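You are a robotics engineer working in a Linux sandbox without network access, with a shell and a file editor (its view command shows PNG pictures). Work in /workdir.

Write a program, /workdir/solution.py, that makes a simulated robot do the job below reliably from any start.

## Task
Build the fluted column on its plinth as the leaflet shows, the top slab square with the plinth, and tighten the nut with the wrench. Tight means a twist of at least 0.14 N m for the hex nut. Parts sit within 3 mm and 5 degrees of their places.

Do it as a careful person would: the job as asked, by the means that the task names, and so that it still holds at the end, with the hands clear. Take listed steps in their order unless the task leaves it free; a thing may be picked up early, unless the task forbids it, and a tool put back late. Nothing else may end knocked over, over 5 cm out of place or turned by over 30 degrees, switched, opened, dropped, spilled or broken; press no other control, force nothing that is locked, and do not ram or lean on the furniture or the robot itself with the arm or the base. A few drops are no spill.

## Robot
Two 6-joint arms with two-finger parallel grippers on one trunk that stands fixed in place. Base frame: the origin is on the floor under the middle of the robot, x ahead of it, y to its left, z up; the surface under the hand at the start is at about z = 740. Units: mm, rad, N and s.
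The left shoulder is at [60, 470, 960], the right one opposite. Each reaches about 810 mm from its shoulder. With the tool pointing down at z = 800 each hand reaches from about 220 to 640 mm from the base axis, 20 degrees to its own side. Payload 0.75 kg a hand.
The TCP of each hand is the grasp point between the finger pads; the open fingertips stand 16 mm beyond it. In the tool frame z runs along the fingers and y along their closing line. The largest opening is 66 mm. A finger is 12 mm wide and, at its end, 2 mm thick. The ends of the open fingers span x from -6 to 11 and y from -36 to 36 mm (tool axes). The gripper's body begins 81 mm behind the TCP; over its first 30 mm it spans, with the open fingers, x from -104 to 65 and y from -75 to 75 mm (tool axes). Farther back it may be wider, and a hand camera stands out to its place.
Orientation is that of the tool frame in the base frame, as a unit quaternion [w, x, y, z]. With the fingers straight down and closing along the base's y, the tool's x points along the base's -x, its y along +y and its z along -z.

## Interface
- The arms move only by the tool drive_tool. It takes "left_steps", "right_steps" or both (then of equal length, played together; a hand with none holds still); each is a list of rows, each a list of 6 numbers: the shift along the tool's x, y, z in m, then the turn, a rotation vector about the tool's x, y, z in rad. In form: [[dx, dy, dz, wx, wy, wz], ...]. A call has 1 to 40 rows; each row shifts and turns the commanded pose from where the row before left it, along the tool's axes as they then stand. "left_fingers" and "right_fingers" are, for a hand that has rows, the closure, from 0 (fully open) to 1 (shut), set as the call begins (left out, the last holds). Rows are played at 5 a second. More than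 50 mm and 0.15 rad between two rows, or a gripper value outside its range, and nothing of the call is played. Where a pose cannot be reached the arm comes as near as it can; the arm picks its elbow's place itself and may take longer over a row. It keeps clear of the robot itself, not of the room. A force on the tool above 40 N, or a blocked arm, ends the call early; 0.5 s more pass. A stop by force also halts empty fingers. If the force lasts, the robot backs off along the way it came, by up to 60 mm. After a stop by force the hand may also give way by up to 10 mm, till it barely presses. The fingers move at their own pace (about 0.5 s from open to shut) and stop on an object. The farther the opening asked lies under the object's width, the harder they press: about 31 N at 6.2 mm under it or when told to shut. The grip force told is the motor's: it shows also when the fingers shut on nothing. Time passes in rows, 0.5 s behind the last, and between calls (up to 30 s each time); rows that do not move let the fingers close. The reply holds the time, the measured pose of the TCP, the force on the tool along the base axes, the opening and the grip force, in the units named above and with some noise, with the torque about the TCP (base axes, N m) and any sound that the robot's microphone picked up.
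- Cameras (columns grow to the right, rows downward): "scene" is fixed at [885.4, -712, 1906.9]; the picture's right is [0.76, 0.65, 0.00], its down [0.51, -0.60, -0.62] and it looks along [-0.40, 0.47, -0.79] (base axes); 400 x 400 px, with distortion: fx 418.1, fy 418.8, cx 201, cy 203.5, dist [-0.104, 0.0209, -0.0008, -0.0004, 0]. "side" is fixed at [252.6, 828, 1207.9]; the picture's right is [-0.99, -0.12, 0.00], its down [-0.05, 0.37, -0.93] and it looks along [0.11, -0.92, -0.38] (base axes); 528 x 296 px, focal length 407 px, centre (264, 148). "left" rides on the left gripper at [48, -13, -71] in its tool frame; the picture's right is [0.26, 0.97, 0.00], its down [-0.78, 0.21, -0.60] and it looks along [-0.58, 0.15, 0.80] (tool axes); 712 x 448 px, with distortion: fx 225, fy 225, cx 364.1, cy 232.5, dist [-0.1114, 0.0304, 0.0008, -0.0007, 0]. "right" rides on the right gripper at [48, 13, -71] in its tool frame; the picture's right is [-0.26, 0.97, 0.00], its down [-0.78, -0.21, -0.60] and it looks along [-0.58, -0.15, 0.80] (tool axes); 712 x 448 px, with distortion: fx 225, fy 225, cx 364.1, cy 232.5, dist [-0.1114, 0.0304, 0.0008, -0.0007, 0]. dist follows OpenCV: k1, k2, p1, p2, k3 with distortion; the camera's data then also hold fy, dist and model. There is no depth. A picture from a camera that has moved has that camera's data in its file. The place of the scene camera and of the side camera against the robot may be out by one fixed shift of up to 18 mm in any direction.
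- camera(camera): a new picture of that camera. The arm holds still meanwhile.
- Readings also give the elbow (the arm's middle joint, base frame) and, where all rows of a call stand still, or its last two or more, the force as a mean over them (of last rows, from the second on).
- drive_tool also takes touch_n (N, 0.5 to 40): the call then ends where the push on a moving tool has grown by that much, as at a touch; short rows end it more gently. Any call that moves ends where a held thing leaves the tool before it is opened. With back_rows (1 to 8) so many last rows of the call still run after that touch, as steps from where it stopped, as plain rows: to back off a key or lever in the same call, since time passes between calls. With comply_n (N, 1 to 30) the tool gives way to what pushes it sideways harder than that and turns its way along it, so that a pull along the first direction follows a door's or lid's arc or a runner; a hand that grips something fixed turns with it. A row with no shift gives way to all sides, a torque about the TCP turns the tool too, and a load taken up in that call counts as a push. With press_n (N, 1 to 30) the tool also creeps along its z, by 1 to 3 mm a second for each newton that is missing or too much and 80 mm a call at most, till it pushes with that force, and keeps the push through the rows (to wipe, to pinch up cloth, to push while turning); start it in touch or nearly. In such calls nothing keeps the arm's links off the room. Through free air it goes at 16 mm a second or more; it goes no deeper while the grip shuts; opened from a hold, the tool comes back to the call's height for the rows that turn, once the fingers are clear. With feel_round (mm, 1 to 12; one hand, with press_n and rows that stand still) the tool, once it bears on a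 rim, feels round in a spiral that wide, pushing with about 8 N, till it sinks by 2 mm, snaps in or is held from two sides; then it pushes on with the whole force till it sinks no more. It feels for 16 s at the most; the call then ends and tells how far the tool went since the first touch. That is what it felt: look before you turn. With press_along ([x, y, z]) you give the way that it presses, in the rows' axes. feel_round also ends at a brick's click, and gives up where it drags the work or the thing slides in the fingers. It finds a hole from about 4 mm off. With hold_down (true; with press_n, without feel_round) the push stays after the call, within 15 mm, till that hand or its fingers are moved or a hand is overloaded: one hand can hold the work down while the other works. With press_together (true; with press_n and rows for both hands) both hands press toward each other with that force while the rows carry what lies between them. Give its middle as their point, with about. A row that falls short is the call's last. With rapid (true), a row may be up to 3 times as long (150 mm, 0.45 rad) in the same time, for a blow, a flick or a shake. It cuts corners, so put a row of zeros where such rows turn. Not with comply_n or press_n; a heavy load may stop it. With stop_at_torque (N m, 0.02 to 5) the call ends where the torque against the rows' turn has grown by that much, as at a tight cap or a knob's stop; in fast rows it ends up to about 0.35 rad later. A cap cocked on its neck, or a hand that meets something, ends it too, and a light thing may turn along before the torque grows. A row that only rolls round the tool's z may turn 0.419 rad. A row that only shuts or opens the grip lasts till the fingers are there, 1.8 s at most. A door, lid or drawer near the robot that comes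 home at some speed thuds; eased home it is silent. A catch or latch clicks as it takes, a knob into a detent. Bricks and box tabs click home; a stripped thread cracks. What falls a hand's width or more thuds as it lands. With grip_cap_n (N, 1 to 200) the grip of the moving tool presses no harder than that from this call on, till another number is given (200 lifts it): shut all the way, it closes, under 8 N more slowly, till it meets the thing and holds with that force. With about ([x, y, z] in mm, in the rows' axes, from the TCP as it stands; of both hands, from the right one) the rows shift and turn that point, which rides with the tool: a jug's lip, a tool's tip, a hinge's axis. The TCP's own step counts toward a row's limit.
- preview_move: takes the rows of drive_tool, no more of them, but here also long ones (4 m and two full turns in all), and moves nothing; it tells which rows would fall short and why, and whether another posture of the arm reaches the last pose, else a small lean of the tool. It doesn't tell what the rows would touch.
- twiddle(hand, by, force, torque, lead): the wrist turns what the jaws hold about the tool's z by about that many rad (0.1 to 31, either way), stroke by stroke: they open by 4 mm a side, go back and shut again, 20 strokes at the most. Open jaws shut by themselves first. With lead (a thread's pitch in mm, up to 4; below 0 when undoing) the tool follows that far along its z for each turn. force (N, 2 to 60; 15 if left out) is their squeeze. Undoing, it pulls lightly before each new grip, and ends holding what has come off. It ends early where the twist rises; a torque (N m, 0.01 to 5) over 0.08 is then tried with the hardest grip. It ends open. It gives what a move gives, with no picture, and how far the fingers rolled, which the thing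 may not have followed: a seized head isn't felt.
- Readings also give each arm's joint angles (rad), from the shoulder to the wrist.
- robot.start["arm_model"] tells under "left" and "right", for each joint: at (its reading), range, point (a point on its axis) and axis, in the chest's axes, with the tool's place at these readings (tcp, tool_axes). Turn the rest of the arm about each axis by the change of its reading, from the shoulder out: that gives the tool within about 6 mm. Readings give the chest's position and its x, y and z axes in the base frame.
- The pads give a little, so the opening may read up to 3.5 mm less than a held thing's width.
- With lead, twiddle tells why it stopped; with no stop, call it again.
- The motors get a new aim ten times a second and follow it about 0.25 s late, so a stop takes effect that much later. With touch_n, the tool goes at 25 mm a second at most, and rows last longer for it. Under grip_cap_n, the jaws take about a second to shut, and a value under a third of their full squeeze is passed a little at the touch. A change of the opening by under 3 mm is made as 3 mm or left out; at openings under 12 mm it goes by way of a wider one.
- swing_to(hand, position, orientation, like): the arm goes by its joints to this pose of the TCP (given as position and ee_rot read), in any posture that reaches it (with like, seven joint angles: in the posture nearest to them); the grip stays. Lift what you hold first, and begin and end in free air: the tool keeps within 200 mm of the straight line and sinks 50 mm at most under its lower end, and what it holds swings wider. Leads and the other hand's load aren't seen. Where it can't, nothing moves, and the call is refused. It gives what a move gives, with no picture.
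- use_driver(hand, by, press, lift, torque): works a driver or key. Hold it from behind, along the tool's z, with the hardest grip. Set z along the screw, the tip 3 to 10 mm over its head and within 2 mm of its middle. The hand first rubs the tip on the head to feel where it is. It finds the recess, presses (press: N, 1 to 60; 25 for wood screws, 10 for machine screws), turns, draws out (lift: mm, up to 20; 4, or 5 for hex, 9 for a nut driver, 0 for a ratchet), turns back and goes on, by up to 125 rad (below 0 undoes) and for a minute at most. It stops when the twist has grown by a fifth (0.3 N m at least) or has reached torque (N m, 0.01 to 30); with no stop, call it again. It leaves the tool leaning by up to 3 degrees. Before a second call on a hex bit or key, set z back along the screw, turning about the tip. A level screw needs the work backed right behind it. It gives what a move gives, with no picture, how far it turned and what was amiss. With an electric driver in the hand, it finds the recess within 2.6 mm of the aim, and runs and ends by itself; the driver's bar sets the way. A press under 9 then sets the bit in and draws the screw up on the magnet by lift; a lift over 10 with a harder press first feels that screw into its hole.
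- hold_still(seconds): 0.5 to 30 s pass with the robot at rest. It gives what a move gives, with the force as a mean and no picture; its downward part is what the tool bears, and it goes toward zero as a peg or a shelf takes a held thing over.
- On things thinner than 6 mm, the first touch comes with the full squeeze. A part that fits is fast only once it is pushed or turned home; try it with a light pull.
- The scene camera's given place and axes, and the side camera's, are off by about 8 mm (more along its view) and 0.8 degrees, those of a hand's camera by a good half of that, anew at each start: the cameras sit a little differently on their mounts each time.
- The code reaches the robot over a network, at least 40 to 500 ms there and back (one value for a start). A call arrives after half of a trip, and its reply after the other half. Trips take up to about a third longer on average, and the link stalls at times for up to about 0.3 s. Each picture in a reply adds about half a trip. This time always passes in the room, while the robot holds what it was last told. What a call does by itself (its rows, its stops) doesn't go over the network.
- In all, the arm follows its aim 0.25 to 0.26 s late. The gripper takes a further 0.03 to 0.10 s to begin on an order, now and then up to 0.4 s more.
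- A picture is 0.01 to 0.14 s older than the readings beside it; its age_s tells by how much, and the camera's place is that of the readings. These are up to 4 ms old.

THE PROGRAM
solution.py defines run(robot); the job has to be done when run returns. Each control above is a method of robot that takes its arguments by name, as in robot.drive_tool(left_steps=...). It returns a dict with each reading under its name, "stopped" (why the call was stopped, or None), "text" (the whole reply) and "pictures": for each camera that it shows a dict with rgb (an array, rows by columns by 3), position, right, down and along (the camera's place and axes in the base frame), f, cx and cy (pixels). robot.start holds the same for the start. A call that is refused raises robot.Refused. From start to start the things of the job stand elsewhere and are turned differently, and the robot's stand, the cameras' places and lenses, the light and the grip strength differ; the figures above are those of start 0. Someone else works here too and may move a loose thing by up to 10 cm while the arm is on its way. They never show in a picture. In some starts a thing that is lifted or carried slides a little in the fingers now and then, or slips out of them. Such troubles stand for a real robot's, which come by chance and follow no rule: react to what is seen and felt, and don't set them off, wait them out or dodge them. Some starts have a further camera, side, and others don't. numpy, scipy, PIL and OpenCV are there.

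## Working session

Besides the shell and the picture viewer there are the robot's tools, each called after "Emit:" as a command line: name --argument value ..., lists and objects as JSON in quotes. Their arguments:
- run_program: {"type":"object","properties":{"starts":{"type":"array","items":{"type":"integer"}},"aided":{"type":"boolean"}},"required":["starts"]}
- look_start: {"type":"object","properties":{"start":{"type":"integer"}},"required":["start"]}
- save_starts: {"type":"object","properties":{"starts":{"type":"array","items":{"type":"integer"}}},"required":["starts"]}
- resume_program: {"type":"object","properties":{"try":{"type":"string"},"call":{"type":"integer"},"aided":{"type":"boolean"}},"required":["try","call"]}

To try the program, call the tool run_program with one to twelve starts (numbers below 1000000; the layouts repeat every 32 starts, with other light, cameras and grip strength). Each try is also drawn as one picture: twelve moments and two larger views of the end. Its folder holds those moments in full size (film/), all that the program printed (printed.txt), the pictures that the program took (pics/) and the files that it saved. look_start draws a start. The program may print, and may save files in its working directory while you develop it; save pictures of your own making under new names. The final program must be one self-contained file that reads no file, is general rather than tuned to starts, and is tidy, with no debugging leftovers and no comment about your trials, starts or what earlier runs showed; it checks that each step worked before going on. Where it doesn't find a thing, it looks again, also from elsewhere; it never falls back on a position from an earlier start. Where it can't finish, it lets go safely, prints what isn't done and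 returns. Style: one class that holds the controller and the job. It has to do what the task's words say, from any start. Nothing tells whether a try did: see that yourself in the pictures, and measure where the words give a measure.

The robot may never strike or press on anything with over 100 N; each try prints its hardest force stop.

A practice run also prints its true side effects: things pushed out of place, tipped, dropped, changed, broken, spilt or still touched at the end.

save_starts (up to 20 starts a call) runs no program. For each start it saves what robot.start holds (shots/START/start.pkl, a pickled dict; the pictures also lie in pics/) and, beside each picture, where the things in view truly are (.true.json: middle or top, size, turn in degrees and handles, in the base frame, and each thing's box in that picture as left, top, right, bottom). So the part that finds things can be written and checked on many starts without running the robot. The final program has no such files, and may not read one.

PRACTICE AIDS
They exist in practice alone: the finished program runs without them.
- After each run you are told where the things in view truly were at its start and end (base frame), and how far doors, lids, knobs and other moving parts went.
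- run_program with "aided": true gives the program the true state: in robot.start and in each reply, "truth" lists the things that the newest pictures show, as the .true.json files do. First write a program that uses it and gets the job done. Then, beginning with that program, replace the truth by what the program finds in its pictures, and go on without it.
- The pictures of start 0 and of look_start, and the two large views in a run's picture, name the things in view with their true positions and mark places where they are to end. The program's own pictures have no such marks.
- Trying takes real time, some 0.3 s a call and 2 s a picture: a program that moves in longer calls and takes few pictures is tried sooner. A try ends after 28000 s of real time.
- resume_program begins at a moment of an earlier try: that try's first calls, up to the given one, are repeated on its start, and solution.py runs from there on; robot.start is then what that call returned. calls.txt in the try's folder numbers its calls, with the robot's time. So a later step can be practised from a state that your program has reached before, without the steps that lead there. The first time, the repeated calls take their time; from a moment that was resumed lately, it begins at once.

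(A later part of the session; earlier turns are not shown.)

Emit:
run_program --starts '[187,171,189,164,167,169,172,176,182,179,184,161]' --aided true

```text
start 187: the program ran to its end; ended at 2202 s after 1394 calls; force stops 0; side effects: none; picture: runs/017_start187/film.png
truly, at the start (base frame, mm): fluted stave middle [419.0, 282.0, 821.0], turned -137.0 degrees; fluted stave middle [297.0, 208.0, 821.0], turned -169.0 degrees; fluted stave middle [483.0, 73.0, 821.0], turned -59.0 degrees; fluted stave middle [502.0, 300.0, 821.0], turned 11.0 degrees; fluted stave middle [343.0, 59.0, 826.0], turned -97.0 degrees; fluted stave middle [537.0, 100.0, 821.0], turned 169.0 degrees; fluted stave middle [482.0, -180.0, 821.0], turned 6.0 degrees; fluted stave middle [634.0, 172.0, 821.0], turned 97.0 degrees; base ring middle [312.0, -209.0, 750.0], turned -72.0 degrees; thin neck ring middle [357.0, -423.0, 745.0], turned -172.0 degrees; flared ring middle [499.0, -327.0, 748.0], turned -5.0 degrees; square top slab middle [608.0, -486.0, 747.0], turned -17.0 degrees; steel strap middle [587.0, 144.0, 742.0], turned 88.0 degrees; hex nut middle [337.0, -93.0, 748.0], turned -81.0 degrees; spanner middle [285.0, -10.0, 759.0], turned -90.0 degrees; column plinth middle [465.0, -60.0, 845.0], turned -90.0 degrees
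truly, at the end (base frame, mm): fluted stave middle [441.0, -34.0, 849.0], turned 135.0 degrees; fluted stave middle [440.0, -85.0, 849.0], turned -135.0 degrees; fluted stave middle [501.0, -61.0, 849.0], turned -1.0 degrees; fluted stave middle [491.0, -36.0, 849.0], turned 44.0 degrees; fluted stave middle [464.0, -95.0, 849.0], turned -90.0 degrees; fluted stave middle [431.0, -59.0, 849.0], turned 180.0 degrees; fluted stave middle [490.0, -86.0, 849.0], turned -46.0 degrees; fluted stave middle [466.0, -24.0, 849.0], turned 89.0 degrees; base ring middle [465.0, -60.0, 774.0], turned -178.0 degrees; thin neck ring middle [465.0, -59.0, 898.0], turned -27.0 degrees; flared ring middle [465.0, -60.0, 911.0], turned -60.0 degrees; square top slab middle [465.0, -60.0, 926.0], turned 2.0 degrees; steel strap middle [465.0, -59.0, 935.0], turned 93.0 degrees; hex nut middle [465.0, -60.0, 942.0], turned -111.0 degrees
END calls 1394 t 2202 cpu 119 rss 381 left ['fit the nut', 'run the nut down']

start 171: the program ran to its end; ended at 2201 s after 1276 calls; force stops 0; side effects: none; picture: runs/017_start171/film.png
truly, at the start (base frame, mm): fluted stave middle [420.0, 427.0, 821.0], turned 44.0 degrees; fluted stave middle [591.0, 97.0, 821.0], turned -55.0 degrees; fluted stave middle [646.0, 360.0, 821.0], turned -107.0 degrees; fluted stave middle [443.0, 164.0, 821.0], turned -61.0 degrees; fluted stave middle [316.0, -112.0, 766.0], turned 63.0 degrees; fluted stave middle [282.0, 233.0, 821.0], turned 151.0 degrees; fluted stave middle [333.0, 379.0, 821.0], turned -55.0 degrees; fluted stave middle [438.0, 137.0, 746.0], turned -179.0 degrees; base ring middle [296.0, -157.0, 750.0], turned 7.0 degrees; thin neck ring middle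 [308.0, -331.0, 745.0], turned -132.0 degrees; flared ring middle [467.0, -186.0, 748.0], turned -10.0 degrees; square top slab middle [494.0, -388.0, 747.0], turned 138.0 degrees; steel strap middle [585.0, -41.0, 742.0], turned 124.0 degrees; hex nut middle [343.0, 6.0, 748.0], turned -95.0 degrees; column plinth middle [465.0, 40.0, 845.0], turned -90.0 degrees; spanner middle [295.0, 94.0, 759.0], turned -90.0 degrees
truly, at the end (base frame, mm): fluted stave middle [430.0, 41.0, 849.0], turned 179.0 degrees; fluted stave middle [501.0, 40.0, 849.0], turned -1.0 degrees; fluted stave middle [440.0, 15.0, 849.0], turned -136.0 degrees; fluted stave middle [464.0, 5.0, 849.0], turned -91.0 degrees; fluted stave middle [490.0, 15.0, 849.0], turned -46.0 degrees; fluted stave middle [491.0, 65.0, 849.0], turned 43.0 degrees; fluted stave middle [466.0, 76.0, 849.0], turned 88.0 degrees; fluted stave middle [441.0, 67.0, 849.0], turned 133.0 degrees; base ring middle [465.0, 40.0, 774.0], turned 161.0 degrees; thin neck ring middle [465.0, 40.0, 898.0], turned -37.0 degrees; flared ring middle [465.0, 40.0, 911.0], turned 67.0 degrees; square top slab middle [465.0, 40.0, 926.0], turned -90.0 degrees; steel strap middle [466.0, 39.0, 935.0], turned 87.0 degrees; hex nut middle [465.0, 40.0, 941.0], turned 127.0 degrees; spanner middle [352.0, 160.0, 761.0], turned 107.0 degrees
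END calls 1276 t 2200 cpu 136 rss 444 left ['tighten the nut', 'put the spanner back']

start 189: the program ran to its end; ended at 1631 s after 926 calls; force stops 0; side effects: none; picture: runs/017_start189/film.png
truly, at the start (base frame, mm): fluted stave middle [655.0, 105.0, 821.0], turned -132.0 degrees; fluted stave middle [293.0, 214.0, 821.0], turned 137.0 degrees; fluted stave middle [640.0, 36.0, 821.0], turned 146.0 degrees; fluted stave middle [588.0, 162.0, 821.0], turned 85.0 degrees; fluted stave middle [316.0, 301.0, 821.0], turned 155.0 degrees; fluted stave middle [407.0, 357.0, 821.0], turned -146.0 degrees; fluted stave middle [459.0, 180.0, 821.0], turned -175.0 degrees; fluted stave middle [521.0, 462.0, 821.0], turned 173.0 degrees; base ring middle [371.0, -192.0, 750.0], turned 111.0 degrees; thin neck ring middle [380.0, -360.0, 745.0], turned 3.0 degrees; flared ring middle [593.0, -129.0, 748.0], turned 49.0 degrees; square top slab middle [542.0, -367.0, 747.0], turned 115.0 degrees; steel strap middle [417.0, -92.0, 742.0], turned -14.0 degrees; hex nut middle [376.0, 5.0, 748.0], turned -89.0 degrees; spanner middle [335.0, 90.0, 759.0], turned -90.0 degrees; column plinth middle [515.0, 40.0, 845.0], turned -90.0 degrees
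truly, at the end (base frame, mm): fluted stave middle [540.0, 14.0, 849.0], turned -46.0 degrees; fluted stave middle [491.0, 65.0, 849.0], turned 134.0 degrees; fluted stave middle [480.0, 40.0, 849.0], turned 179.0 degrees; fluted stave middle [516.0, 75.0, 849.0], turned 89.0 degrees; fluted stave middle [541.0, 64.0, 849.0], turned 45.0 degrees; fluted stave middle [515.0, 4.0, 849.0], turned -91.0 degrees; fluted stave middle [489.0, 15.0, 849.0], turned -136.0 degrees; fluted stave middle [551.0, 39.0, 849.0], turned -1.0 degrees; base ring middle [515.0, 39.0, 774.0], turned -173.0 degrees; thin neck ring middle [515.0, 40.0, 898.0], turned 83.0 degrees; flared ring middle [515.0, 40.0, 911.0], turned 24.0 degrees; square top slab middle [516.0, 39.0, 926.0], turned -179.0 degrees; steel strap middle [516.0, 40.0, 935.0], turned 91.0 degrees
END calls 926 t 1631 cpu 71 rss 346 left []

start 164: the program ran to its end; ended at 1255 s after 810 calls; force stops 0; side effects: none; picture: runs/017_start164/film.png
truly, at the start (base frame, mm): fluted stave middle [526.0, 84.0, 821.0], turned -7.0 degrees; fluted stave middle [418.0, 340.0, 821.0], turned -4.0 degrees; fluted stave middle [425.0, 5.0, 826.0], turned 29.0 degrees; fluted stave middle [637.0, 103.0, 821.0], turned -154.0 degrees; fluted stave middle [336.0, 15.0, 821.0], turned 95.0 degrees; fluted stave middle [635.0, 52.0, 821.0], turned 2.0 degrees; fluted stave middle [547.0, 349.0, 821.0], turned 123.0 degrees; fluted stave middle [366.0, 127.0, 821.0], turned 49.0 degrees; base ring middle [414.0, -229.0, 750.0], turned -102.0 degrees; thin neck ring middle [351.0, -346.0, 748.0], turned 88.0 degrees; flared ring middle [632.0, -233.0, 748.0], turned 63.0 degrees; square top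 slab middle [624.0, -417.0, 747.0], turned 89.0 degrees; steel strap middle [364.0, -306.0, 742.0], turned 139.0 degrees; hex nut middle [427.0, -94.0, 748.0], turned -94.0 degrees; spanner middle [385.0, -10.0, 759.0], turned -90.0 degrees; column plinth middle [565.0, -60.0, 845.0], turned -90.0 degrees
truly, at the end (base frame, mm): fluted stave middle [566.0, -96.0, 849.0], turned -89.0 degrees; fluted stave middle [541.0, -87.0, 849.0], turned -133.0 degrees; fluted stave middle [590.0, -86.0, 849.0], turned -44.0 degrees; fluted stave middle [529.0, -61.0, 849.0], turned -178.0 degrees; fluted stave middle [542.0, -33.0, 849.0], turned 130.0 degrees; fluted stave middle [669.0, 36.0, 746.0], turned 117.0 degrees; fluted stave middle [590.0, -36.0, 849.0], turned 46.0 degrees; fluted stave middle [600.0, -61.0, 849.0], turned 0.0 degrees; base ring middle [565.0, -61.0, 774.0], turned -158.0 degrees; thin neck ring middle [351.0, -346.0, 748.0], turned 88.0 degrees; flared ring middle [632.0, -233.0, 748.0], turned 63.0 degrees; square top slab middle [624.0, -417.0, 747.0], turned 89.0 degrees; steel strap middle [364.0, -306.0, 742.0], turned 139.0 degrees; hex nut middle [427.0, -94.0, 748.0], turned -94.0 degrees
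END calls 810 t 1255 cpu 119 rss 370 left ['fit the stave', 'fit the neck ring']

start 167: the program ran to its end; ended at 1298 s after 741 calls; force stops 0; side effects: none; picture: runs/017_start167/film.png
truly, at the start (base frame, mm): fluted stave middle [519.0, 163.0, 821.0], turned -14.0 degrees; fluted stave middle [205.0, 219.0, 821.0], turned -71.0 degrees; fluted stave middle [518.0, 396.0, 821.0], turned 29.0 degrees; fluted stave middle [537.0, 27.0, 821.0], turned -37.0 degrees; fluted stave middle [511.0, 77.0, 821.0], turned -137.0 degrees; fluted stave middle [513.0, 344.0, 821.0], turned -146.0 degrees; fluted stave middle [277.0, 43.0, 826.0], turned 172.0 degrees; fluted stave middle [334.0, 332.0, 821.0], turned -56.0 degrees; base ring middle [240.0, -177.0, 750.0], turned -102.0 degrees; thin neck ring middle [293.0, -384.0, 745.0], turned -10.0 degrees; flared ring middle [473.0, -205.0, 748.0], turned -109.0 degrees; square top slab middle [479.0, -460.0, 747.0], turned 84.0 degrees; steel strap middle [487.0, -170.0, 758.0], turned -109.0 degrees; hex nut middle [286.0, -55.0, 760.0], turned -99.0 degrees; spanner middle [235.0, 40.0, 759.0], turned -90.0 degrees; column plinth middle [415.0, -10.0, 845.0], turned -90.0 degrees
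truly, at the end (base frame, mm): fluted stave middle [451.0, -11.0, 849.0], turned 0.0 degrees; fluted stave middle [438.0, 13.0, 849.0], turned 45.0 degrees; fluted stave middle [415.0, 26.0, 849.0], turned 89.0 degrees; fluted stave middle [440.0, -36.0, 849.0], turned -46.0 degrees; fluted stave middle [379.0, -8.0, 849.0], turned 179.0 degrees; fluted stave middle [391.0, -32.0, 849.0], turned -135.0 degrees; fluted stave middle [390.0, 16.0, 849.0], turned 134.0 degrees; fluted stave middle [416.0, -45.0, 849.0], turned -90.0 degrees; base ring middle [415.0, -10.0, 774.0], turned 127.0 degrees; thin neck ring middle [401.0, 3.0, 914.0], turned 78.0 degrees; flared ring middle [473.0, -205.0, 748.0], turned -109.0 degrees; square top slab middle [479.0, -460.0, 747.0], turned 84.0 degrees; steel strap middle [487.0, -170.0, 758.0], turned -109.0 degrees; hex nut middle [286.0, -55.0, 760.0], turned -99.0 degrees
END calls 741 t 1298 cpu 96 rss 336 left ['fit the neck ring', 'fit the flared ring']

start 169: the program ran to its end; ended at 1509 s after 803 calls; force stops 0; side effects: none; picture: runs/017_start169/film.png
truly, at the start (base frame, mm): fluted stave middle [247.0, 45.0, 821.0], turned 6.0 degrees; fluted stave middle [270.0, 366.0, 821.0], turned -33.0 degrees; fluted stave middle [382.0, 420.0, 821.0], turned -8.0 degrees; fluted stave middle [674.0, 276.0, 821.0], turned 121.0 degrees; fluted stave middle [454.0, 130.0, 821.0], turned 23.0 degrees; fluted stave middle [339.0, 383.0, 821.0], turned -63.0 degrees; fluted stave middle [587.0, 141.0, 821.0], turned 34.0 degrees; fluted stave middle [257.0, 230.0, 821.0], turned -177.0 degrees; base ring middle [290.0, -119.0, 750.0], turned -107.0 degrees; thin neck ring middle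 [333.0, -335.0, 745.0], turned -169.0 degrees; flared ring middle [458.0, -133.0, 748.0], turned -22.0 degrees; square top slab middle [480.0, -358.0, 747.0], turned 72.0 degrees; steel strap middle [493.0, -106.0, 758.0], turned 28.0 degrees; hex nut middle [329.0, 22.0, 748.0], turned -92.0 degrees; spanner middle [285.0, 90.0, 759.0], turned -90.0 degrees; column plinth middle [465.0, 40.0, 845.0], turned -90.0 degrees
truly, at the end (base frame, mm): fluted stave middle [490.0, 14.0, 849.0], turned -46.0 degrees; fluted stave middle [465.0, 5.0, 849.0], turned -91.0 degrees; fluted stave middle [440.0, 16.0, 849.0], turned -136.0 degrees; fluted stave middle [501.0, 39.0, 849.0], turned -1.0 degrees; fluted stave middle [490.0, 66.0, 849.0], turned 45.0 degrees; fluted stave middle [430.0, 40.0, 849.0], turned -180.0 degrees; fluted stave middle [465.0, 76.0, 849.0], turned 91.0 degrees; fluted stave middle [440.0, 65.0, 849.0], turned 135.0 degrees; base ring middle [465.0, 40.0, 774.0], turned 166.0 degrees; thin neck ring middle [466.0, 40.0, 898.0], turned 130.0 degrees; flared ring middle [466.0, 41.0, 911.0], turned 41.0 degrees; square top slab middle [466.0, 41.0, 926.0], turned 91.0 degrees; steel strap middle [466.0, 41.0, 935.0], turned -85.0 degrees
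END calls 803 t 1509 cpu 71 rss 335 left []

start 172: the program ran to its end; ended at 1152 s after 668 calls; force stops 0; side effects: none; picture: runs/017_start172/film.png
truly, at the start (base frame, mm): fluted stave middle [686.0, 200.0, 821.0], turned -177.0 degrees; fluted stave middle [483.0, 432.0, 821.0], turned -41.0 degrees; fluted stave middle [401.0, 404.0, 821.0], turned 159.0 degrees; fluted stave middle [520.0, 328.0, 821.0], turned 177.0 degrees; fluted stave middle [321.0, 79.0, 821.0], turned 20.0 degrees; fluted stave middle [210.0, 290.0, 821.0], turned -50.0 degrees; fluted stave middle [557.0, -45.0, 821.0], turned -26.0 degrees; fluted stave middle [282.0, 217.0, 826.0], turned -14.0 degrees; base ring middle [247.0, -139.0, 750.0], turned 88.0 degrees; thin neck ring middle [296.0, -348.0, 745.0], turned 12.0 degrees; flared ring middle [417.0, -61.0, 748.0], turned -26.0 degrees; square top slab middle [459.0, -265.0, 747.0], turned 66.0 degrees; steel strap middle [340.0, -102.0, 742.0], turned 92.0 degrees; hex nut middle [283.0, 143.0, 748.0], turned -111.0 degrees; spanner middle [235.0, 140.0, 759.0], turned -90.0 degrees; column plinth middle [415.0, 90.0, 845.0], turned -90.0 degrees
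truly, at the end (base frame, mm): fluted stave middle [380.0, 91.0, 849.0], turned 179.0 degrees; fluted stave middle [390.0, 65.0, 849.0], turned -136.0 degrees; fluted stave middle [441.0, 115.0, 849.0], turned 44.0 degrees; fluted stave middle [415.0, 55.0, 849.0], turned -91.0 degrees; fluted stave middle [416.0, 126.0, 849.0], turned 89.0 degrees; fluted stave middle [451.0, 90.0, 849.0], turned -1.0 degrees; fluted stave middle [440.0, 65.0, 849.0], turned -46.0 degrees; fluted stave middle [391.0, 116.0, 849.0], turned 133.0 degrees; base ring middle [415.0, 90.0, 774.0], turned 62.0 degrees; thin neck ring middle [415.0, 91.0, 898.0], turned 116.0 degrees; flared ring middle [416.0, 90.0, 911.0], turned -54.0 degrees; square top slab middle [415.0, 90.0, 926.0], turned 179.0 degrees; steel strap middle [416.0, 91.0, 935.0], turned 89.0 degrees; spanner middle [237.0, 140.0, 759.0], turned -91.0 degrees
END calls 668 t 1152 cpu 61 rss 323 left []

start 176: the program ran to its end; ended at 1316 s after 838 calls; force stops 0; side effects: none; picture: runs/017_start176/film.png
truly, at the start (base frame, mm): fluted stave middle [572.0, 18.0, 821.0], turned -48.0 degrees; fluted stave middle [480.0, 409.0, 821.0], turned -99.0 degrees; fluted stave middle [387.0, 449.0, 821.0], turned 148.0 degrees; fluted stave middle [329.0, 163.0, 826.0], turned -14.0 degrees; fluted stave middle [381.0, 173.0, 821.0], turned -163.0 degrees; fluted stave middle [439.0, 147.0, 821.0], turned 67.0 degrees; fluted stave middle [583.0, 108.0, 821.0], turned 128.0 degrees; fluted stave middle [268.0, 206.0, 821.0], turned -124.0 degrees; base ring middle [308.0, -109.0, 750.0], turned -88.0 degrees; thin neck ring middle [340.0, -312.0, 745.0], turned 137.0 degrees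; flared ring middle [505.0, -117.0, 748.0], turned 140.0 degrees; square top slab middle [506.0, -332.0, 747.0], turned -99.0 degrees; steel strap middle [446.0, -183.0, 742.0], turned 164.0 degrees; hex nut middle [338.0, 98.0, 748.0], turned -66.0 degrees; spanner middle [285.0, 90.0, 759.0], turned -90.0 degrees; column plinth middle [465.0, 40.0, 845.0], turned -90.0 degrees
truly, at the end (base frame, mm): fluted stave middle [490.0, 14.0, 849.0], turned -46.0 degrees; fluted stave middle [430.0, 40.0, 849.0], turned 179.0 degrees; fluted stave middle [491.0, 65.0, 849.0], turned 45.0 degrees; fluted stave middle [501.0, 40.0, 849.0], turned 0.0 degrees; fluted stave middle [465.0, 4.0, 849.0], turned -91.0 degrees; fluted stave middle [466.0, 75.0, 849.0], turned 89.0 degrees; fluted stave middle [441.0, 65.0, 849.0], turned 134.0 degrees; fluted stave middle [440.0, 15.0, 849.0], turned -136.0 degrees; base ring middle [465.0, 40.0, 774.0], turned 164.0 degrees; thin neck ring middle [466.0, 40.0, 898.0], turned 80.0 degrees; flared ring middle [466.0, 40.0, 911.0], turned -145.0 degrees; square top slab middle [466.0, 40.0, 926.0], turned -89.0 degrees; steel strap middle [466.0, 41.0, 935.0], turned -89.0 degrees; hex nut middle [465.0, 40.0, 941.0], turned -144.0 degrees
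END calls 838 t 1316 cpu 78 rss 335 left []

start 182: the program ran to its end; ended at 2203 s after 1294 calls; force stops 0; side effects: none; picture: runs/017_start182/film.png
truly, at the start (base frame, mm): fluted stave middle [595.0, 362.0, 821.0], turned -36.0 degrees; fluted stave middle [397.0, 152.0, 826.0], turned -7.0 degrees; fluted stave middle [760.0, 226.0, 821.0], turned 161.0 degrees; fluted stave middle [517.0, 420.0, 821.0], turned -76.0 degrees; fluted stave middle [321.0, 203.0, 821.0], turned 93.0 degrees; fluted stave middle [498.0, 162.0, 821.0], turned 73.0 degrees; fluted stave middle [394.0, 91.0, 826.0], turned -60.0 degrees; fluted stave middle [676.0, 42.0, 821.0], turned 36.0 degrees; base ring middle [367.0, -118.0, 750.0], turned 160.0 degrees; thin neck ring middle [437.0, -305.0, 745.0], turned 118.0 degrees; flared ring middle [545.0, -137.0, 748.0], turned 75.0 degrees; square top slab middle [599.0, -304.0, 747.0], turned -179.0 degrees; steel strap middle [617.0, 146.0, 742.0], turned -164.0 degrees; hex nut middle [373.0, -3.0, 752.0], turned -93.0 degrees; spanner middle [335.0, 90.0, 759.0], turned -90.0 degrees; column plinth middle [515.0, 40.0, 845.0], turned -90.0 degrees
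truly, at the end (base frame, mm): fluted stave middle [516.0, 4.0, 849.0], turned -90.0 degrees; fluted stave middle [540.0, 65.0, 849.0], turned 45.0 degrees; fluted stave middle [491.0, 65.0, 849.0], turned 135.0 degrees; fluted stave middle [480.0, 39.0, 849.0], turned -179.0 degrees; fluted stave middle [515.0, 75.0, 849.0], turned 90.0 degrees; fluted stave middle [491.0, 14.0, 849.0], turned -135.0 degrees; fluted stave middle [541.0, 15.0, 849.0], turned -45.0 degrees; fluted stave middle [551.0, 40.0, 849.0], turned 0.0 degrees; base ring middle [515.0, 39.0, 774.0], turned -130.0 degrees; thin neck ring middle [515.0, 40.0, 898.0], turned 141.0 degrees; flared ring middle [516.0, 40.0, 911.0], turned 30.0 degrees; square top slab middle [515.0, 40.0, 926.0], turned -179.0 degrees; steel strap middle [516.0, 40.0, 935.0], turned 92.0 degrees; hex nut middle [516.0, 39.0, 941.0], turned -55.0 degrees; column plinth middle [516.0, 39.0, 845.0], turned -90.0 degrees; spanner middle [335.0, 90.0, 759.0], turned -90.0 degrees
END calls 1294 t 2203 cpu 109 rss 418 left ['tighten the nut']

start 179: the program ran to its end; ended at 1786 s after 1088 calls; force stops 0; side effects: none; picture: runs/017_start179/film.png
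truly, at the start (base frame, mm): fluted stave middle [315.0, 219.0, 821.0], turned 34.0 degrees; fluted stave middle [284.0, 157.0, 821.0], turned -136.0 degrees; fluted stave middle [536.0, 117.0, 821.0], turned 33.0 degrees; fluted stave middle [679.0, 328.0, 821.0], turned 4.0 degrees; fluted stave middle [280.0, -181.0, 746.0], turned 136.0 degrees; fluted stave middle [683.0, 262.0, 821.0], turned 156.0 degrees; fluted stave middle [492.0, 386.0, 821.0], turned 124.0 degrees; fluted stave middle [627.0, 94.0, 821.0], turned 82.0 degrees; base ring middle [429.0, -214.0, 750.0], turned 116.0 degrees; thin neck ring middle [343.0, -411.0, 745.0], turned 34.0 degrees; flared ring middle [610.0, -212.0, 748.0], turned 177.0 degrees; square top slab middle [493.0, -404.0, 747.0], turned -172.0 degrees; steel strap middle [392.0, 63.0, 757.0], turned 97.0 degrees; hex nut middle [390.0, -12.0, 748.0], turned -91.0 degrees; spanner middle [335.0, 40.0, 759.0], turned -90.0 degrees; column plinth middle [515.0, -10.0, 845.0], turned -90.0 degrees
truly, at the end (base frame, mm): fluted stave middle [479.0, -9.0, 849.0], turned 178.0 degrees; fluted stave middle [489.0, -34.0, 849.0], turned -137.0 degrees; fluted stave middle [550.0, -11.0, 849.0], turned -1.0 degrees; fluted stave middle [540.0, -36.0, 849.0], turned -47.0 degrees; fluted stave middle [514.0, -44.0, 849.0], turned -91.0 degrees; fluted stave middle [491.0, 16.0, 849.0], turned 134.0 degrees; fluted stave middle [541.0, 15.0, 849.0], turned 44.0 degrees; fluted stave middle [516.0, 25.0, 849.0], turned 90.0 degrees; base ring middle [515.0, -10.0, 774.0], turned 74.0 degrees; thin neck ring middle [515.0, -9.0, 898.0], turned 150.0 degrees; flared ring middle [515.0, -9.0, 911.0], turned -120.0 degrees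; square top slab middle [515.0, -10.0, 926.0], turned -90.0 degrees; steel strap middle [514.0, -9.0, 935.0], turned 92.0 degrees
END calls 1088 t 1786 cpu 112 rss 373 left []

start 184: the program ran to its end; ended at 1643 s after 954 calls; force stops 0; side effects: none; picture: runs/017_start184/film.png
truly, at the start (base frame, mm): fluted stave middle [472.0, 335.0, 821.0], turned 46.0 degrees; fluted stave middle [396.0, 584.0, 821.0], turned 4.0 degrees; fluted stave middle [276.0, 448.0, 821.0], turned 48.0 degrees; fluted stave middle [725.0, 324.0, 821.0], turned 54.0 degrees; fluted stave middle [349.0, 368.0, 826.0], turned 124.0 degrees; fluted stave middle [567.0, 337.0, 821.0], turned -82.0 degrees; fluted stave middle [393.0, 352.0, 821.0], turned -11.0 degrees; fluted stave middle [526.0, 381.0, 821.0], turned 152.0 degrees; base ring middle [273.0, 40.0, 750.0], turned -45.0 degrees; thin neck ring middle [383.0, -132.0, 745.0], turned -51.0 degrees; flared ring middle [513.0, 32.0, 748.0], turned 58.0 degrees; square top slab middle [557.0, -133.0, 747.0], turned -82.0 degrees; steel strap middle [450.0, 111.0, 742.0], turned 62.0 degrees; hex nut middle [345.0, 222.0, 748.0], turned -84.0 degrees; spanner middle [285.0, 290.0, 759.0], turned -90.0 degrees; column plinth middle [465.0, 240.0, 845.0], turned -90.0 degrees
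truly, at the end (base frame, mm): fluted stave middle [464.0, 276.0, 849.0], turned 92.0 degrees; fluted stave middle [463.0, 204.0, 849.0], turned -91.0 degrees; fluted stave middle [429.0, 240.0, 849.0], turned 179.0 degrees; fluted stave middle [489.0, 214.0, 849.0], turned -44.0 degrees; fluted stave middle [501.0, 243.0, 849.0], turned 4.0 degrees; fluted stave middle [439.0, 215.0, 849.0], turned -136.0 degrees; fluted stave middle [440.0, 265.0, 849.0], turned 136.0 degrees; fluted stave middle [489.0, 267.0, 849.0], turned 48.0 degrees; base ring middle [465.0, 240.0, 774.0], turned 108.0 degrees; thin neck ring middle [1641.0, -270.0, 791.0], turned 0.0 degrees; flared ring middle [513.0, 32.0, 748.0], turned 58.0 degrees; square top slab middle [557.0, -133.0, 747.0], turned -82.0 degrees; steel strap middle [450.0, 111.0, 742.0], turned 62.0 degrees; hex nut middle [345.0, 222.0, 748.0], turned -84.0 degrees; spanner middle [285.0, 290.0, 759.0], turned -90.0 degrees; column plinth middle [465.0, 240.0, 845.0], turned -90.0 degrees
END calls 954 t 1643 cpu 106 rss 343 left ['fit the neck ring', 'fit the flared ring']

start 161: the program ran to its end; ended at 2203 s after 1201 calls; force stops 0; side effects: none; picture: runs/017_start161/film.png
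truly, at the start (base frame, mm): fluted stave middle [395.0, 399.0, 821.0], turned -37.0 degrees; fluted stave middle [306.0, 589.0, 821.0], turned -93.0 degrees; fluted stave middle [271.0, 489.0, 821.0], turned -152.0 degrees; fluted stave middle [656.0, 388.0, 821.0], turned -16.0 degrees; fluted stave middle [536.0, 362.0, 821.0], turned -101.0 degrees; fluted stave middle [470.0, 341.0, 821.0], turned -105.0 degrees; fluted stave middle [237.0, 201.0, 821.0], turned -14.0 degrees; fluted stave middle [272.0, 423.0, 821.0], turned 60.0 degrees; base ring middle [332.0, -4.0, 750.0], turned 112.0 degrees; thin neck ring middle [331.0, -181.0, 745.0], turned 73.0 degrees; flared ring middle [557.0, 42.0, 748.0], turned 64.0 degrees; square top slab middle [511.0, -167.0, 747.0], turned 7.0 degrees; steel strap middle [335.0, 294.0, 759.0], turned -91.0 degrees; hex nut middle [346.0, 194.0, 753.0], turned -90.0 degrees; spanner middle [285.0, 290.0, 759.0], turned -90.0 degrees; column plinth middle [465.0, 240.0, 845.0], turned -90.0 degrees
truly, at the end (base frame, mm): fluted stave middle [465.0, 204.0, 849.0], turned -88.0 degrees; fluted stave middle [439.0, 265.0, 849.0], turned 135.0 degrees; fluted stave middle [488.0, 266.0, 849.0], turned 46.0 degrees; fluted stave middle [491.0, 216.0, 849.0], turned -42.0 degrees; fluted stave middle [440.0, 214.0, 849.0], turned -133.0 degrees; fluted stave middle [500.0, 242.0, 849.0], turned 1.0 degrees; fluted stave middle [463.0, 276.0, 849.0], turned 91.0 degrees; fluted stave middle [430.0, 240.0, 849.0], turned -180.0 degrees; base ring middle [465.0, 240.0, 774.0], turned -177.0 degrees; thin neck ring middle [464.0, 240.0, 898.0], turned 69.0 degrees; flared ring middle [464.0, 240.0, 911.0], turned 37.0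 degrees; square top slab middle [464.0, 240.0, 926.0], turned 3.0 degrees; steel strap middle [464.0, 241.0, 935.0], turned -88.0 degrees; column plinth middle [465.0, 240.0, 845.0], turned -90.0 degrees
END calls 1201 t 2203 cpu 134 rss 347 left ['fit the nut', 'run the nut down']
```

```bash
cd /workdir; cat lg.sh; for s in 187 171 189 164 167 169 172 176 182 179 184 161; do echo "== $s"; grep -E "Looking again|Could not|Traceback|Not done|OUT OF|The column" runs/017_start$s/log.txt | cut -c1-110 | uniq -c; grep -E "^----" runs/017_start$s/log.txt | awk '{ $5=""; $4=""; print }' | sed -e 's/---- //' -e 's/next: //' -e "s/\['fit the //" -e "s/'\]//" | awk '{printf "%s; ", $0} END {print ""}' | sed 's/  */ /g'; done
```

```text
#!/bin/bash
# lg.sh run from to [pattern-to-drop]
sed -E 's/ +/ /g; s/\[ /[/g; s/\. / /g; s/\.\]/]/g; s/^ //' runs/$1/log.txt | awk -v a=$2 -v b=$3 '{n=($1=="----")?$2:(($1 ~ /^[0-9]+$/)?$1:n)} n>=a && n<=b' | grep -vE "${4:-XXXX}" | cut -c1-${W:-170}
== 187
      2 Looking again, because the strap could not be fetched.
      1 Looking again, because the right arm was stopped: stopped in row 2 (right hand): the held thing left the tool;
      6 Looking again, because no nut is to be seen.
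      1 OUT OF TIME
0 0s base ring (in doubt); 95 156s stave; 120 192s stave; 150 235s stave; 175 273s stave; 205 318s stave; 229 352s stave; 256 391s stave; 288 433s stave; 313 471s neck ring; 357 546s flared ring; 386 596s top slab; 417 643s strap; 509 783s strap (in doubt); 674 1037s strap (in doubt); 849 1287s nut; 892 1350s ['run the nut down; 992 1574s ['run the nut down (in doubt); 1062 1678s nut (in doubt); 1128 1782s nut (in doubt); 1194 1885s nut (in doubt); 1261 1992s nut (in doubt); 1327 2093s nut (in doubt); 
== 171
      1 Looking again, because the right arm was stopped: stopped in row 26 (right hand): the held thing left the tool
      1 Looking again, because the stave is not to be seen in the hand.
      1 Looking again, because the left arm was stopped: stopped in row 6 (left hand): the held thing left the tool; t
      1 OUT OF TIME
0 0s base ring (in doubt); 83 156s base ring (in doubt); 182 334s stave; 215 385s stave; 251 460s stave; 288 527s stave; 313 570s stave; 341 618s stave; 364 665s stave (in doubt); 501 908s stave; 570 1034s stave; 626 1126s neck ring; 660 1186s flared ring; 697 1248s top slab; 726 1296s strap; 777 1370s nut; 823 1446s ['run the nut down; 1138 1986s ['tighten the nut; 1211 2093s ['tighten the nut (in doubt); 
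== 189
      1 The column is built and its nut is tight.
0 0s base ring (in doubt); 103 186s stave; 140 248s stave; 164 295s stave; 185 327s stave; 214 373s stave; 261 446s stave; 294 502s stave; 332 558s stave; 387 652s neck ring; 415 704s flared ring; 448 767s top slab; 505 859s strap; 538 910s nut; 584 992s ['run the nut down; 849 1508s ['tighten the nut; 
== 164
      1 Looking again, because the stave does not go into its slot.
      1 Could not fit the stave this time.
      1 Looking again, because the stave is not between the fingers.
      1 Looking again, because the left arm was stopped: stopped in row 5 (left hand): the held thing left the tool; t
      2 Looking again, because there is no way to carry the stave.
      1 Could not fit the stave this time.
      1 Not done: fit the stave, fit the neck ring, fit the flared ring, fit the top slab, fit the strap, fit the nut,
0 0s base ring (in doubt); 100 155s stave; 125 192s stave; 154 234s stave; 178 270s stave; 202 306s stave; 234 355s stave; 314 447s stave (in doubt); 449 654s stave; 465 678s stave (in doubt); 543 803s stave (in doubt); 614 908s stave (in doubt); 680 1025s stave (in doubt); 
== 167
      1 Looking again, because the right arm was stopped: stopped in row 29 (right hand): the held thing left the tool
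      6 Looking again, because no neck ring is to be seen.
      1 Not done: fit the neck ring, fit the flared ring, fit the top slab, fit the strap, fit the nut, run the nut do
0 0s base ring (in doubt); 95 171s stave; 117 211s stave; 137 246s stave; 165 290s stave; 196 337s stave; 221 378s stave; 243 414s stave; 265 448s stave; 312 519s neck ring; 336 568s neck ring (in doubt); 409 695s neck ring (in doubt); 475 813s neck ring (in doubt); 541 931s neck ring (in doubt); 607 1048s neck ring (in doubt); 673 1168s neck ring (in doubt); 
== 169
      1 The column is built and its nut is tight.
0 0s base ring (in doubt); 103 189s stave; 157 274s stave; 184 319s stave; 214 368s stave; 244 426s stave; 275 480s stave; 304 529s stave; 324 564s stave; 360 623s neck ring; 391 685s flared ring; 436 770s top slab; 464 818s strap; 495 869s nut; 538 950s ['run the nut down; 676 1302s ['tighten the nut; 
== 172
      1 The column is built and its nut is tight.
0 0s base ring (in doubt); 96 161s stave; 120 201s stave; 147 244s stave; 170 277s stave; 206 336s stave; 230 375s stave; 249 406s stave; 274 440s stave; 302 483s neck ring; 330 532s flared ring; 361 594s top slab; 392 642s strap; 422 682s nut; 469 752s ['run the nut down; 584 1032s ['tighten the nut; 644 1116s ['put the spanner back; 
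== 176
      1 Looking again, because the base ring is not where it was expected.
      1 The column is built and its nut is tight.
0 0s base ring (in doubt); 75 125s base ring (in doubt); 183 296s stave; 209 336s stave; 239 376s stave; 273 418s stave; 304 464s stave; 362 531s stave; 401 585s stave; 430 623s stave; 456 659s neck ring; 494 714s flared ring; 530 769s top slab; 561 812s strap; 591 855s nut; 630 924s ['run the nut down; 757 1205s ['tighten the nut; 
== 182
      1 Could not fit the stave this time.
      1 Looking again, because there is no way to carry the stave.
      1 Looking again, because the left arm was stopped: stopped in row 5 (left hand): the held thing left the tool; t
      1 Looking again, because the right arm cannot reach that far.
      1 Looking again, because the nut is not between the fingers.
      1 Looking again, because the left arm cannot turn that far.
      1 OUT OF TIME
0 0s base ring (in doubt); 107 178s stave; 172 281s stave; 194 313s stave; 217 348s stave; 236 379s stave; 273 431s stave; 298 472s stave; 298 472s stave (in doubt); 391 625s stave; 404 645s stave (in doubt); 519 832s neck ring; 553 889s neck ring (in doubt); 675 1102s flared ring; 710 1162s top slab; 737 1209s strap; 771 1261s nut; 796 1307s nut (in doubt); 907 1490s ['run the nut down; 1194 2032s ['tighten the nut; 1259 2140s ['tighten the nut (in doubt); 
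== 179
      1 Could not fit the base ring this time.
      1 Looking again, because there is no way to carry the base ring.
      1 Looking again, because the nut is not where it was expected.
      1 The column is built and its nut is tight.
0 0s base ring (in doubt); 101 172s base ring; 101 172s base ring (in doubt); 199 339s stave; 222 378s stave; 249 420s stave; 286 483s stave; 312 528s stave; 335 568s stave; 372 621s stave; 397 661s stave; 439 730s neck ring; 465 776s flared ring; 500 834s top slab; 532 883s strap; 570 935s nut; 587 974s nut (in doubt); 696 1156s ['run the nut down; 985 1634s ['tighten the nut; 
== 184
      1 Looking again, because the stave does not go into its slot.
      1 Looking again, because the left arm was stopped: stopped in row 12 (left hand): the held thing left the tool; 
      6 Looking again, because no neck ring is to be seen.
      1 Not done: fit the neck ring, fit the flared ring, fit the top slab, fit the strap, fit the nut, run the nut do
0 0s base ring (in doubt); 104 188s stave; 125 228s stave; 150 269s stave; 176 311s stave; 210 359s stave; 241 409s stave; 274 469s stave; 303 515s stave; 390 629s stave (in doubt); 535 879s neck ring; 551 907s neck ring (in doubt); 621 1026s neck ring (in doubt); 688 1154s neck ring (in doubt); 754 1274s neck ring (in doubt); 820 1393s neck ring (in doubt); 886 1511s neck ring (in doubt); 
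== 161
      1 Could not fit the stave this time.
      1 Looking again, because the nut is not between the fingers.
      1 Looking again, because there is no way to carry the nut.
      2 Looking again, because the nut could not be fetched.
      1 OUT OF TIME
0 0s base ring (in doubt); 93 174s stave; 123 228s stave; 156 286s stave; 181 332s stave; 207 376s stave; 241 432s stave; 274 489s stave; 298 530s stave; 347 610s stave; 386 676s neck ring; 433 767s flared ring; 464 828s top slab; 517 921s strap; 550 975s nut; 573 1022s nut (in doubt); 678 1231s nut (in doubt); 918 1680s nut (in doubt); 1142 2098s nut (in doubt); 
```

```bash
cd /workdir && for s in "189 849" "169 676" "172 584" "176 757" "179 985"; do set -- $s; echo "== $1"; W=190 ./lg.sh 017_start$1 $2 2000 "guide|check|gauge"; done
```

```text
== 189
---- 849 1508s cpu 63 next: ['tighten the nut']
858 1523s take spanner left w12.5 lean -20 cost 4.5 width 12.3 at [337 12 756]
866 1536s watch dist 174 elev 39 az-own 72
874 1547s on_flats True jaw [-1.4 0.4 1.7 3.4 -0.6] radial+5 yaw -39 nut T[0 -1 201] y-67.0 t0 slab T[0 -1 186] y-178.0 t0
875 1551s twist_felt 0.01 turned 0 w12.3
877 1551s on_flats True jaw [-0.1 0.2 1 -1.8 -1 ] radial-13 yaw -57 nut T[1 -1 201] y-83.0 t0 slab T[1 -1 186] y-178.0 t0
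878 1555s twist_felt 0.01 turned 16 w12.3
880 1555s on_flats True jaw [0.2 0.1 1 -0.1 -0.4] radial-26 yaw -69 nut T[1 -1 201] y-94.0 t0 slab T[1 -1 186] y-178.0 t0
882 1561s spot_nut z-0.08 behind 7 T[1 -1 201] y-94.0 t0
882 1561s recount turned 28 tight False strap T[1 0 195] y93.0 t0
896 1578s on_flats True jaw [-0.6 0.7 -0.7 -0.4 0.2] radial+37 yaw -6 nut T[1 -1 201] y-94.0 t0 slab T[1 -1 186] y-178.0 t0
897 1582s twist_felt 0.14 turned 28 w12.3
899 1582s on_flats True jaw [-0.1 -0.6 -0.7 -1.3 1 ] radial+20 yaw -23 nut T[1 -1 201] y-108.0 t0 slab T[1 -1 186] y-178.0 t0
900 1587s twist_felt 0.12 turned 43 w12.4
902 1587s on_flats True jaw [-0.1 -0.8 0.6 -1.3 0.4] radial+3 yaw -41 nut T[1 -1 201] y-125.0 t0 slab T[1 -1 186] y-178.0 t0
903 1591s twist_felt 0.15 turned 60 w12.4
905 1591s on_flats True jaw [0.4 -0.4 0.3 -0.5 -0.8] radial-15 yaw -58 nut T[1 -1 201] y-143.0 t0 slab T[2 -1 186] y-179.0 t0
906 1595s twist_felt 0.19 turned 78 w12.4
908 1595s on_flats True jaw [0.4 -0.3 0.2 -0.1 -0.9] radial-24 yaw -68 nut T[1 -1 201] y-152.0 t0 slab T[1 -1 186] y-179.0 t0
910 1600s spot_nut z-0.00 behind 5 T[1 -1 201] y-152.0 t0
910 1600s recount turned 87 tight True strap T[1 0 195] y91.0 t0
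922 1623s let_go off [-0.2 -0.2 -0.4 -0.1 -0.6 -0.6] TRUE [-180 50 19] r186.8 az164 yaw -91.0 tilt 2
925 1630s free_hand left
926 1631s free_hand right
The column is built and its nut is tight.
END calls 926 t 1631 cpu 71 rss 346 left []
== 169
---- 676 1302s cpu 56 next: ['tighten the nut']
687 1320s take spanner left w12.5 lean -10 cost 4.3 width 12.4 at [282 14 756]
695 1332s watch dist 154 elev 55 az-own 91
705 1346s on_flats True jaw [1.2 1.5 0.4 -5.4 0.9] radial+30 yaw -17 nut T[7 -1 203] y-47.0 t2 slab T[7 -1 188] y93.0 t2
706 1350s twist_felt 0.02 turned 0 w12.4
708 1350s on_flats False jaw [-0.1 -1.9 5.2 -4.4 -0.7] radial+11 yaw -36 nut T[1 0 201] y-47.0 t0 slab T[0 0 186] y93.0 t0
710 1356s spot_nut z-0.13 behind 15 T[1 0 201] y-47.0 t0
710 1356s recount turned 2 tight False strap T[0 0 195] y-82.0 t0
727 1377s on_flats True jaw [1.2 1.3 1 5.5 -2.3] radial+28 yaw -19 nut T[0 0 201] y-47.0 t0 slab T[-1 0 186] y93.0 t0
728 1382s twist_felt 0.07 turned 2 w12.4
730 1382s on_flats True jaw [0.5 -0.1 -0.9 -2.2 2 ] radial+10 yaw -37 nut T[0 0 201] y-62.0 t0 slab T[0 1 186] y93.0 t0
731 1387s twist_felt 0.09 turned 17 w12.4
733 1387s on_flats True jaw [0.1 0.8 0.1 2 -0.5] radial-7 yaw -54 nut T[0 0 201] y-79.0 t0 slab T[0 1 186] y92.0 t0
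734 1392s twist_felt 0.11 turned 34 w12.4
736 1392s on_flats True jaw [0.6 0.3 -0.6 0.6 0.2] radial-24 yaw -71 nut T[0 0 201] y-96.0 t0 slab T[0 1 186] y92.0 t0
737 1395s twist_felt 0.14 turned 51 w12.4
739 1395s on_flats True jaw [0.3 0.4 -0.4 0.7 0.3] radial-30 yaw -77 nut T[0 0 201] y-102.0 t0 slab T[1 1 186] y92.0 t0
741 1401s spot_nut z-0.14 behind 0 T[0 0 201] y-102.0 t0
741 1401s recount turned 57 tight False strap T[0 1 195] y-84.0 t0
753 1417s on_flats False jaw [0.4 2.1 5 1.7 -3 ] radial+33 yaw -14 nut T[13 -1 204] y-101.0 t4 slab T[13 0 189] y93.0 t4
757 1425s on_flats False jaw [-0.6 1.6 6.1 -6.4 -2.8] radial+34 yaw -13 nut T[13 -1 204] y-101.0 t4 slab T[12 0 189] y93.0 t4
761 1438s on_flats False jaw [0.7 -1.1 4.7 -2 -1.6] radial+32 yaw -15 nut T[0 -1 201] y-101.0 t0 slab T[0 0 186] y93.0 t0
763 1444s spot_nut z-0.26 behind 4 T[0 -1 201] y-101.0 t0
763 1444s recount turned 57 tight False strap T[0 0 195] y-83.0 t0
780 1465s on_flats True jaw [1.1 0.8 1.7 2.5 -1.4] radial+33 yaw -14 nut T[0 -1 201] y-101.0 t0 slab T[1 0 186] y93.0 t0
781 1469s twist_felt 0.15 turned 57 w12.4
783 1469s on_flats True jaw [0.5 0.2 1.3 -3.3 0.7] radial+17 yaw -30 nut T[0 0 201] y-116.0 t0 slab T[1 1 186] y92.0 t0
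784 1474s twist_felt 0.24 turned 70 w12.4
786 1474s on_flats True jaw [0.4 0 2.4 -3.7 0.2] radial+1 yaw -46 nut T[1 0 201] y-131.0 t0 slab T[2 1 186] y91.0 t0
788 1480s spot_nut z-0.60 behind 2 T[0 0 201] y-131.0 t0
788 1480s recount turned 86 tight True strap T[1 1 195] y-85.0 t0
799 1501s let_go off [-0.4 0.3 -1.9 0.5 -0.1 -0.5] TRUE [-180 49 19] r186.6 az165 yaw -91.0 tilt 2
802 1508s free_hand left
803 1509s free_hand right
The column is built and its nut is tight.
END calls 803 t 1509 cpu 71 rss 335 left []
== 172
---- 584 1032s cpu 54 next: ['tighten the nut']
593 1047s take spanner left w12.5 lean 10 cost 3.4 width 12.4 at [241 63 757]
601 1058s watch dist 177 elev 44 az-own 94
610 1067s on_flats True jaw [0.6 0.1 -0.5 -7.9 3.3] radial+19 yaw -27 nut T[0 -1 201] y-117.0 t0 slab T[0 -1 186] y-179.0 t0
611 1071s twist_felt 0.02 turned 0 w12.4
613 1071s on_flats True jaw [0.2 -0 1.6 2.9 -2.5] radial+2 yaw -45 nut T[0 0 201] y-133.0 t0 slab T[-1 0 186] y-179.0 t0
614 1074s twist_felt -0.06 turned 15 w12.4
616 1074s on_flats True jaw [0.6 -0.1 0.3 -2.5 0.1] radial-16 yaw -63 nut T[1 -1 201] y-149.0 t0 slab T[0 -1 186] y-179.0 t0
617 1078s twist_felt -0.02 turned 33 w12.4
619 1078s on_flats True jaw [0.4 0.1 0.9 -1.5 -0.7] radial-34 yaw -81 nut T[0 0 201] y-166.0 t0 slab T[0 0 186] y-179.0 t0
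620 1082s twist_felt 0.02 turned 51 w12.0
622 1082s on_flats True jaw [-0.3 0.5 0.3 0.8 -1.2] radial-52 yaw -98 nut T[0 0 201] y176.0 t0 slab T[1 0 186] y-179.0 t0
623 1086s twist_felt 0.10 turned 69 w12.0
625 1086s on_flats True jaw [0.3 0.7 0.6 -1 -0.4] radial-69 yaw -115 nut T[1 0 201] y160.0 t0 slab T[1 0 186] y-180.0 t0
626 1089s twist_felt 0.08 turned 86 w12.0
628 1089s on_flats True jaw [-0.2 0.4 0.4 0.5 -1.6] radial-77 yaw -124 nut T[1 0 201] y152.0 t1 slab T[2 0 186] y180.0 t1
629 1092s twist_felt 0.19 turned 94 w12.0
631 1092s on_flats True jaw [-0 0.3 0.5 -0.3 -1 ] radial-84 yaw -131 nut T[2 -1 201] y145.0 t1 slab T[2 0 186] y180.0 t1
633 1097s spot_nut z-0.19 behind 5 T[0 0 201] y144.0 t0
633 1097s recount turned 101 tight True strap T[1 1 195] y89.0 t0
644 1116s let_go off [1.2 1.4 -0.7 0.5 0.9 -0.3] TRUE [-8 483 4] r483.1 az91 yaw -31.0 tilt 1
---- 644 1116s cpu 60 next: ['put the spanner back']
653 1126s take spanner left w12.5 lean 0 cost 2.7 width 12.4 at [478 535 743]
664 1144s let_go off [0.4 -0.7 -0.6 0.7 0.5 -0.6] TRUE [-178 50 19] r184.9 az164 yaw -91.0 tilt 2
667 1150s free_hand left
668 1152s free_hand right
The column is built and its nut is tight.
END calls 668 t 1152 cpu 61 rss 323 left []
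== 176
---- 757 1205s cpu 68 next: ['tighten the nut']
766 1217s take spanner left w12.5 lean -10 cost 4.2 width 12.3 at [287 16 758]
774 1228s watch dist 164 elev 45 az-own 86
783 1238s on_flats False jaw [-0.4 -1 4 -4.6 -1.7] radial+14 yaw -32 nut T[0 0 201] y-60.0 t0 slab T[1 0 186] y-87.0 t0
786 1244s on_flats True jaw [0.3 0.2 2.2 0.1 -0.9] radial+16 yaw -30 nut T[1 0 201] y-57.0 t0 slab T[1 0 186] y-88.0 t0
787 1247s twist_felt 0.09 turned 0 w12.3
789 1247s on_flats True jaw [-0.2 0.3 2.2 2.6 -2.2] radial-1 yaw -47 nut T[0 0 201] y-74.0 t0 slab T[1 0 186] y-88.0 t0
790 1251s twist_felt 0.08 turned 14 w12.3
792 1251s on_flats True jaw [0.4 -0.6 1.5 -0.6 -0.4] radial-18 yaw -65 nut T[0 0 201] y-90.0 t0 slab T[1 0 186] y-88.0 t0
793 1254s twist_felt 0.17 turned 32 w12.3
795 1254s on_flats True jaw [0.2 -0.8 2.7 -2.1 0 ] radial-29 yaw -75 nut T[0 0 201] y-101.0 t0 slab T[1 0 186] y-89.0 t0
797 1259s spot_nut z0.05 behind 4 T[0 0 201] y-101.0 t0
797 1259s recount turned 42 tight False strap T[1 1 195] y-88.0 t0
811 1273s on_flats True jaw [0.8 0.5 1.6 -0.7 0.3] radial+34 yaw -13 nut T[0 0 201] y-101.0 t0 slab T[1 0 186] y-89.0 t0
812 1277s twist_felt 0.14 turned 42 w12.3
814 1277s on_flats True jaw [0.2 0.2 -1.6 0.9 0.5] radial+18 yaw -29 nut T[0 0 201] y-114.0 t0 slab T[1 0 186] y-89.0 t0
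815 1280s twist_felt 0.33 turned 56 w12.4
817 1280s on_flats True jaw [-0.2 -0 -0.6 2.9 0.5] radial+2 yaw -45 nut T[1 0 201] y-130.0 t0 slab T[2 0 186] y-89.0 t0
818 1284s twist_felt 0.33 turned 72 w12.5
820 1284s on_flats True jaw [0.5 0.8 -1.3 0.5 2.2] radial-12 yaw -59 nut T[2 0 201] y-144.0 t1 slab T[3 0 186] y-89.0 t1
822 1289s spot_nut z-0.05 behind 3 T[0 0 201] y-144.0 t0
822 1289s recount turned 86 tight True strap T[1 1 195] y-89.0 t0
834 1309s let_go off [-0.7 -2.6 -0.4 0.1 0.4 -0.8] TRUE [-181 50 19] r187.8 az165 yaw -91.0 tilt 2
837 1315s free_hand left
838 1316s free_hand right
The column is built and its nut is tight.
END calls 838 t 1316 cpu 78 rss 335 left []
== 179
---- 985 1634s cpu 99 next: ['tighten the nut']
996 1651s take spanner left w12.5 lean -30 cost 5.0 width 12.2 at [335 -37 758]
1004 1662s watch dist 161 elev 40 az-own 65
1013 1673s on_flats True jaw [-0.3 0.4 2.1 -1.3 0.2] radial+34 yaw -13 nut T[0 -1 201] y-103.0 t0 slab T[-1 -1 186] y-88.0 t0
1014 1677s twist_felt 0.03 turned 0 w12.2
1016 1677s on_flats True jaw [-0.2 0.6 -0.9 1.5 -0.1] radial+16 yaw -31 nut T[0 -1 201] y-116.0 t0 slab T[-1 0 186] y-88.0 t0
1017 1682s twist_felt 0.01 turned 15 w12.2
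1019 1682s on_flats True jaw [-0.2 0.1 -0.3 0.1 0.4] radial-2 yaw -49 nut T[0 -1 201] y-133.0 t0 slab T[-1 -1 186] y-88.0 t0
1020 1686s twist_felt -0.03 turned 33 w12.2
1022 1686s on_flats True jaw [-0 0.5 -1.1 2.6 -0.1] radial-20 yaw -67 nut T[0 -1 201] y-152.0 t0 slab T[-1 -1 186] y-88.0 t0
1023 1689s twist_felt 0.00 turned 51 w12.2
1025 1689s on_flats True jaw [-0.3 0.8 -1.2 2.6 -0 ] radial-26 yaw -73 nut T[0 -1 201] y-158.0 t0 slab T[-1 -1 186] y-89.0 t0
1027 1694s spot_nut z-0.08 behind 5 T[0 -1 201] y-158.0 t0
1027 1694s recount turned 58 tight False strap T[-1 0 195] y93.0 t0
1040 1708s on_flats False jaw [-0.2 0.3 4.2 -0.9 -2.6] radial+36 yaw -11 nut unseen slab T[-1 0 186] y-89.0 t0
1043 1715s on_flats False jaw [-0.3 0.9 4.4 -1.3 -2.3] radial+36 yaw -10 nut unseen slab T[-1 -1 186] y-89.0 t0
1047 1727s on_flats False jaw [0.5 -2 5 -2.2 -2.5] radial+35 yaw -12 nut unseen slab T[-1 -1 186] y-89.0 t0
1049 1732s spot_nut z-0.19 behind 4 T[0 -1 201] y-157.0 t0
1049 1732s recount turned 58 tight False strap T[-1 0 195] y93.0 t0
1063 1746s on_flats True jaw [0 0.4 -0.5 -0.3 0.4] radial+36 yaw -11 nut T[0 -1 201] y-157.0 t0 slab T[-1 -1 186] y-89.0 t0
1064 1750s twist_felt 0.17 turned 58 w12.4
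1066 1750s on_flats True jaw [-0.3 -0.3 -0.2 1.3 -0.9] radial+19 yaw -28 nut T[-1 0 201] y-172.0 t0 slab T[-1 0 186] y-89.0 t0
1067 1754s twist_felt 0.25 turned 72 w12.4
1069 1754s on_flats True jaw [-0.3 0.2 -0.5 1.9 1.1] radial+5 yaw -42 nut T[-1 0 201] y173.0 t0 slab T[-1 0 186] y-90.0 t0
1071 1760s spot_nut z-0.03 behind -0 T[-1 0 201] y173.0 t0
1071 1760s recount turned 86 tight True strap T[-2 1 195] y92.0 t0
1084 1780s let_go off [-1.6 1.6 -1.1 -0.4 -0.2 0.4] TRUE [-180 54 19] r187.9 az163 yaw -89.0 tilt 2
1087 1785s free_hand left
1088 1786s free_hand right
The column is built and its nut is tight.
END calls 1088 t 1786 cpu 112 rss 373 left []
```

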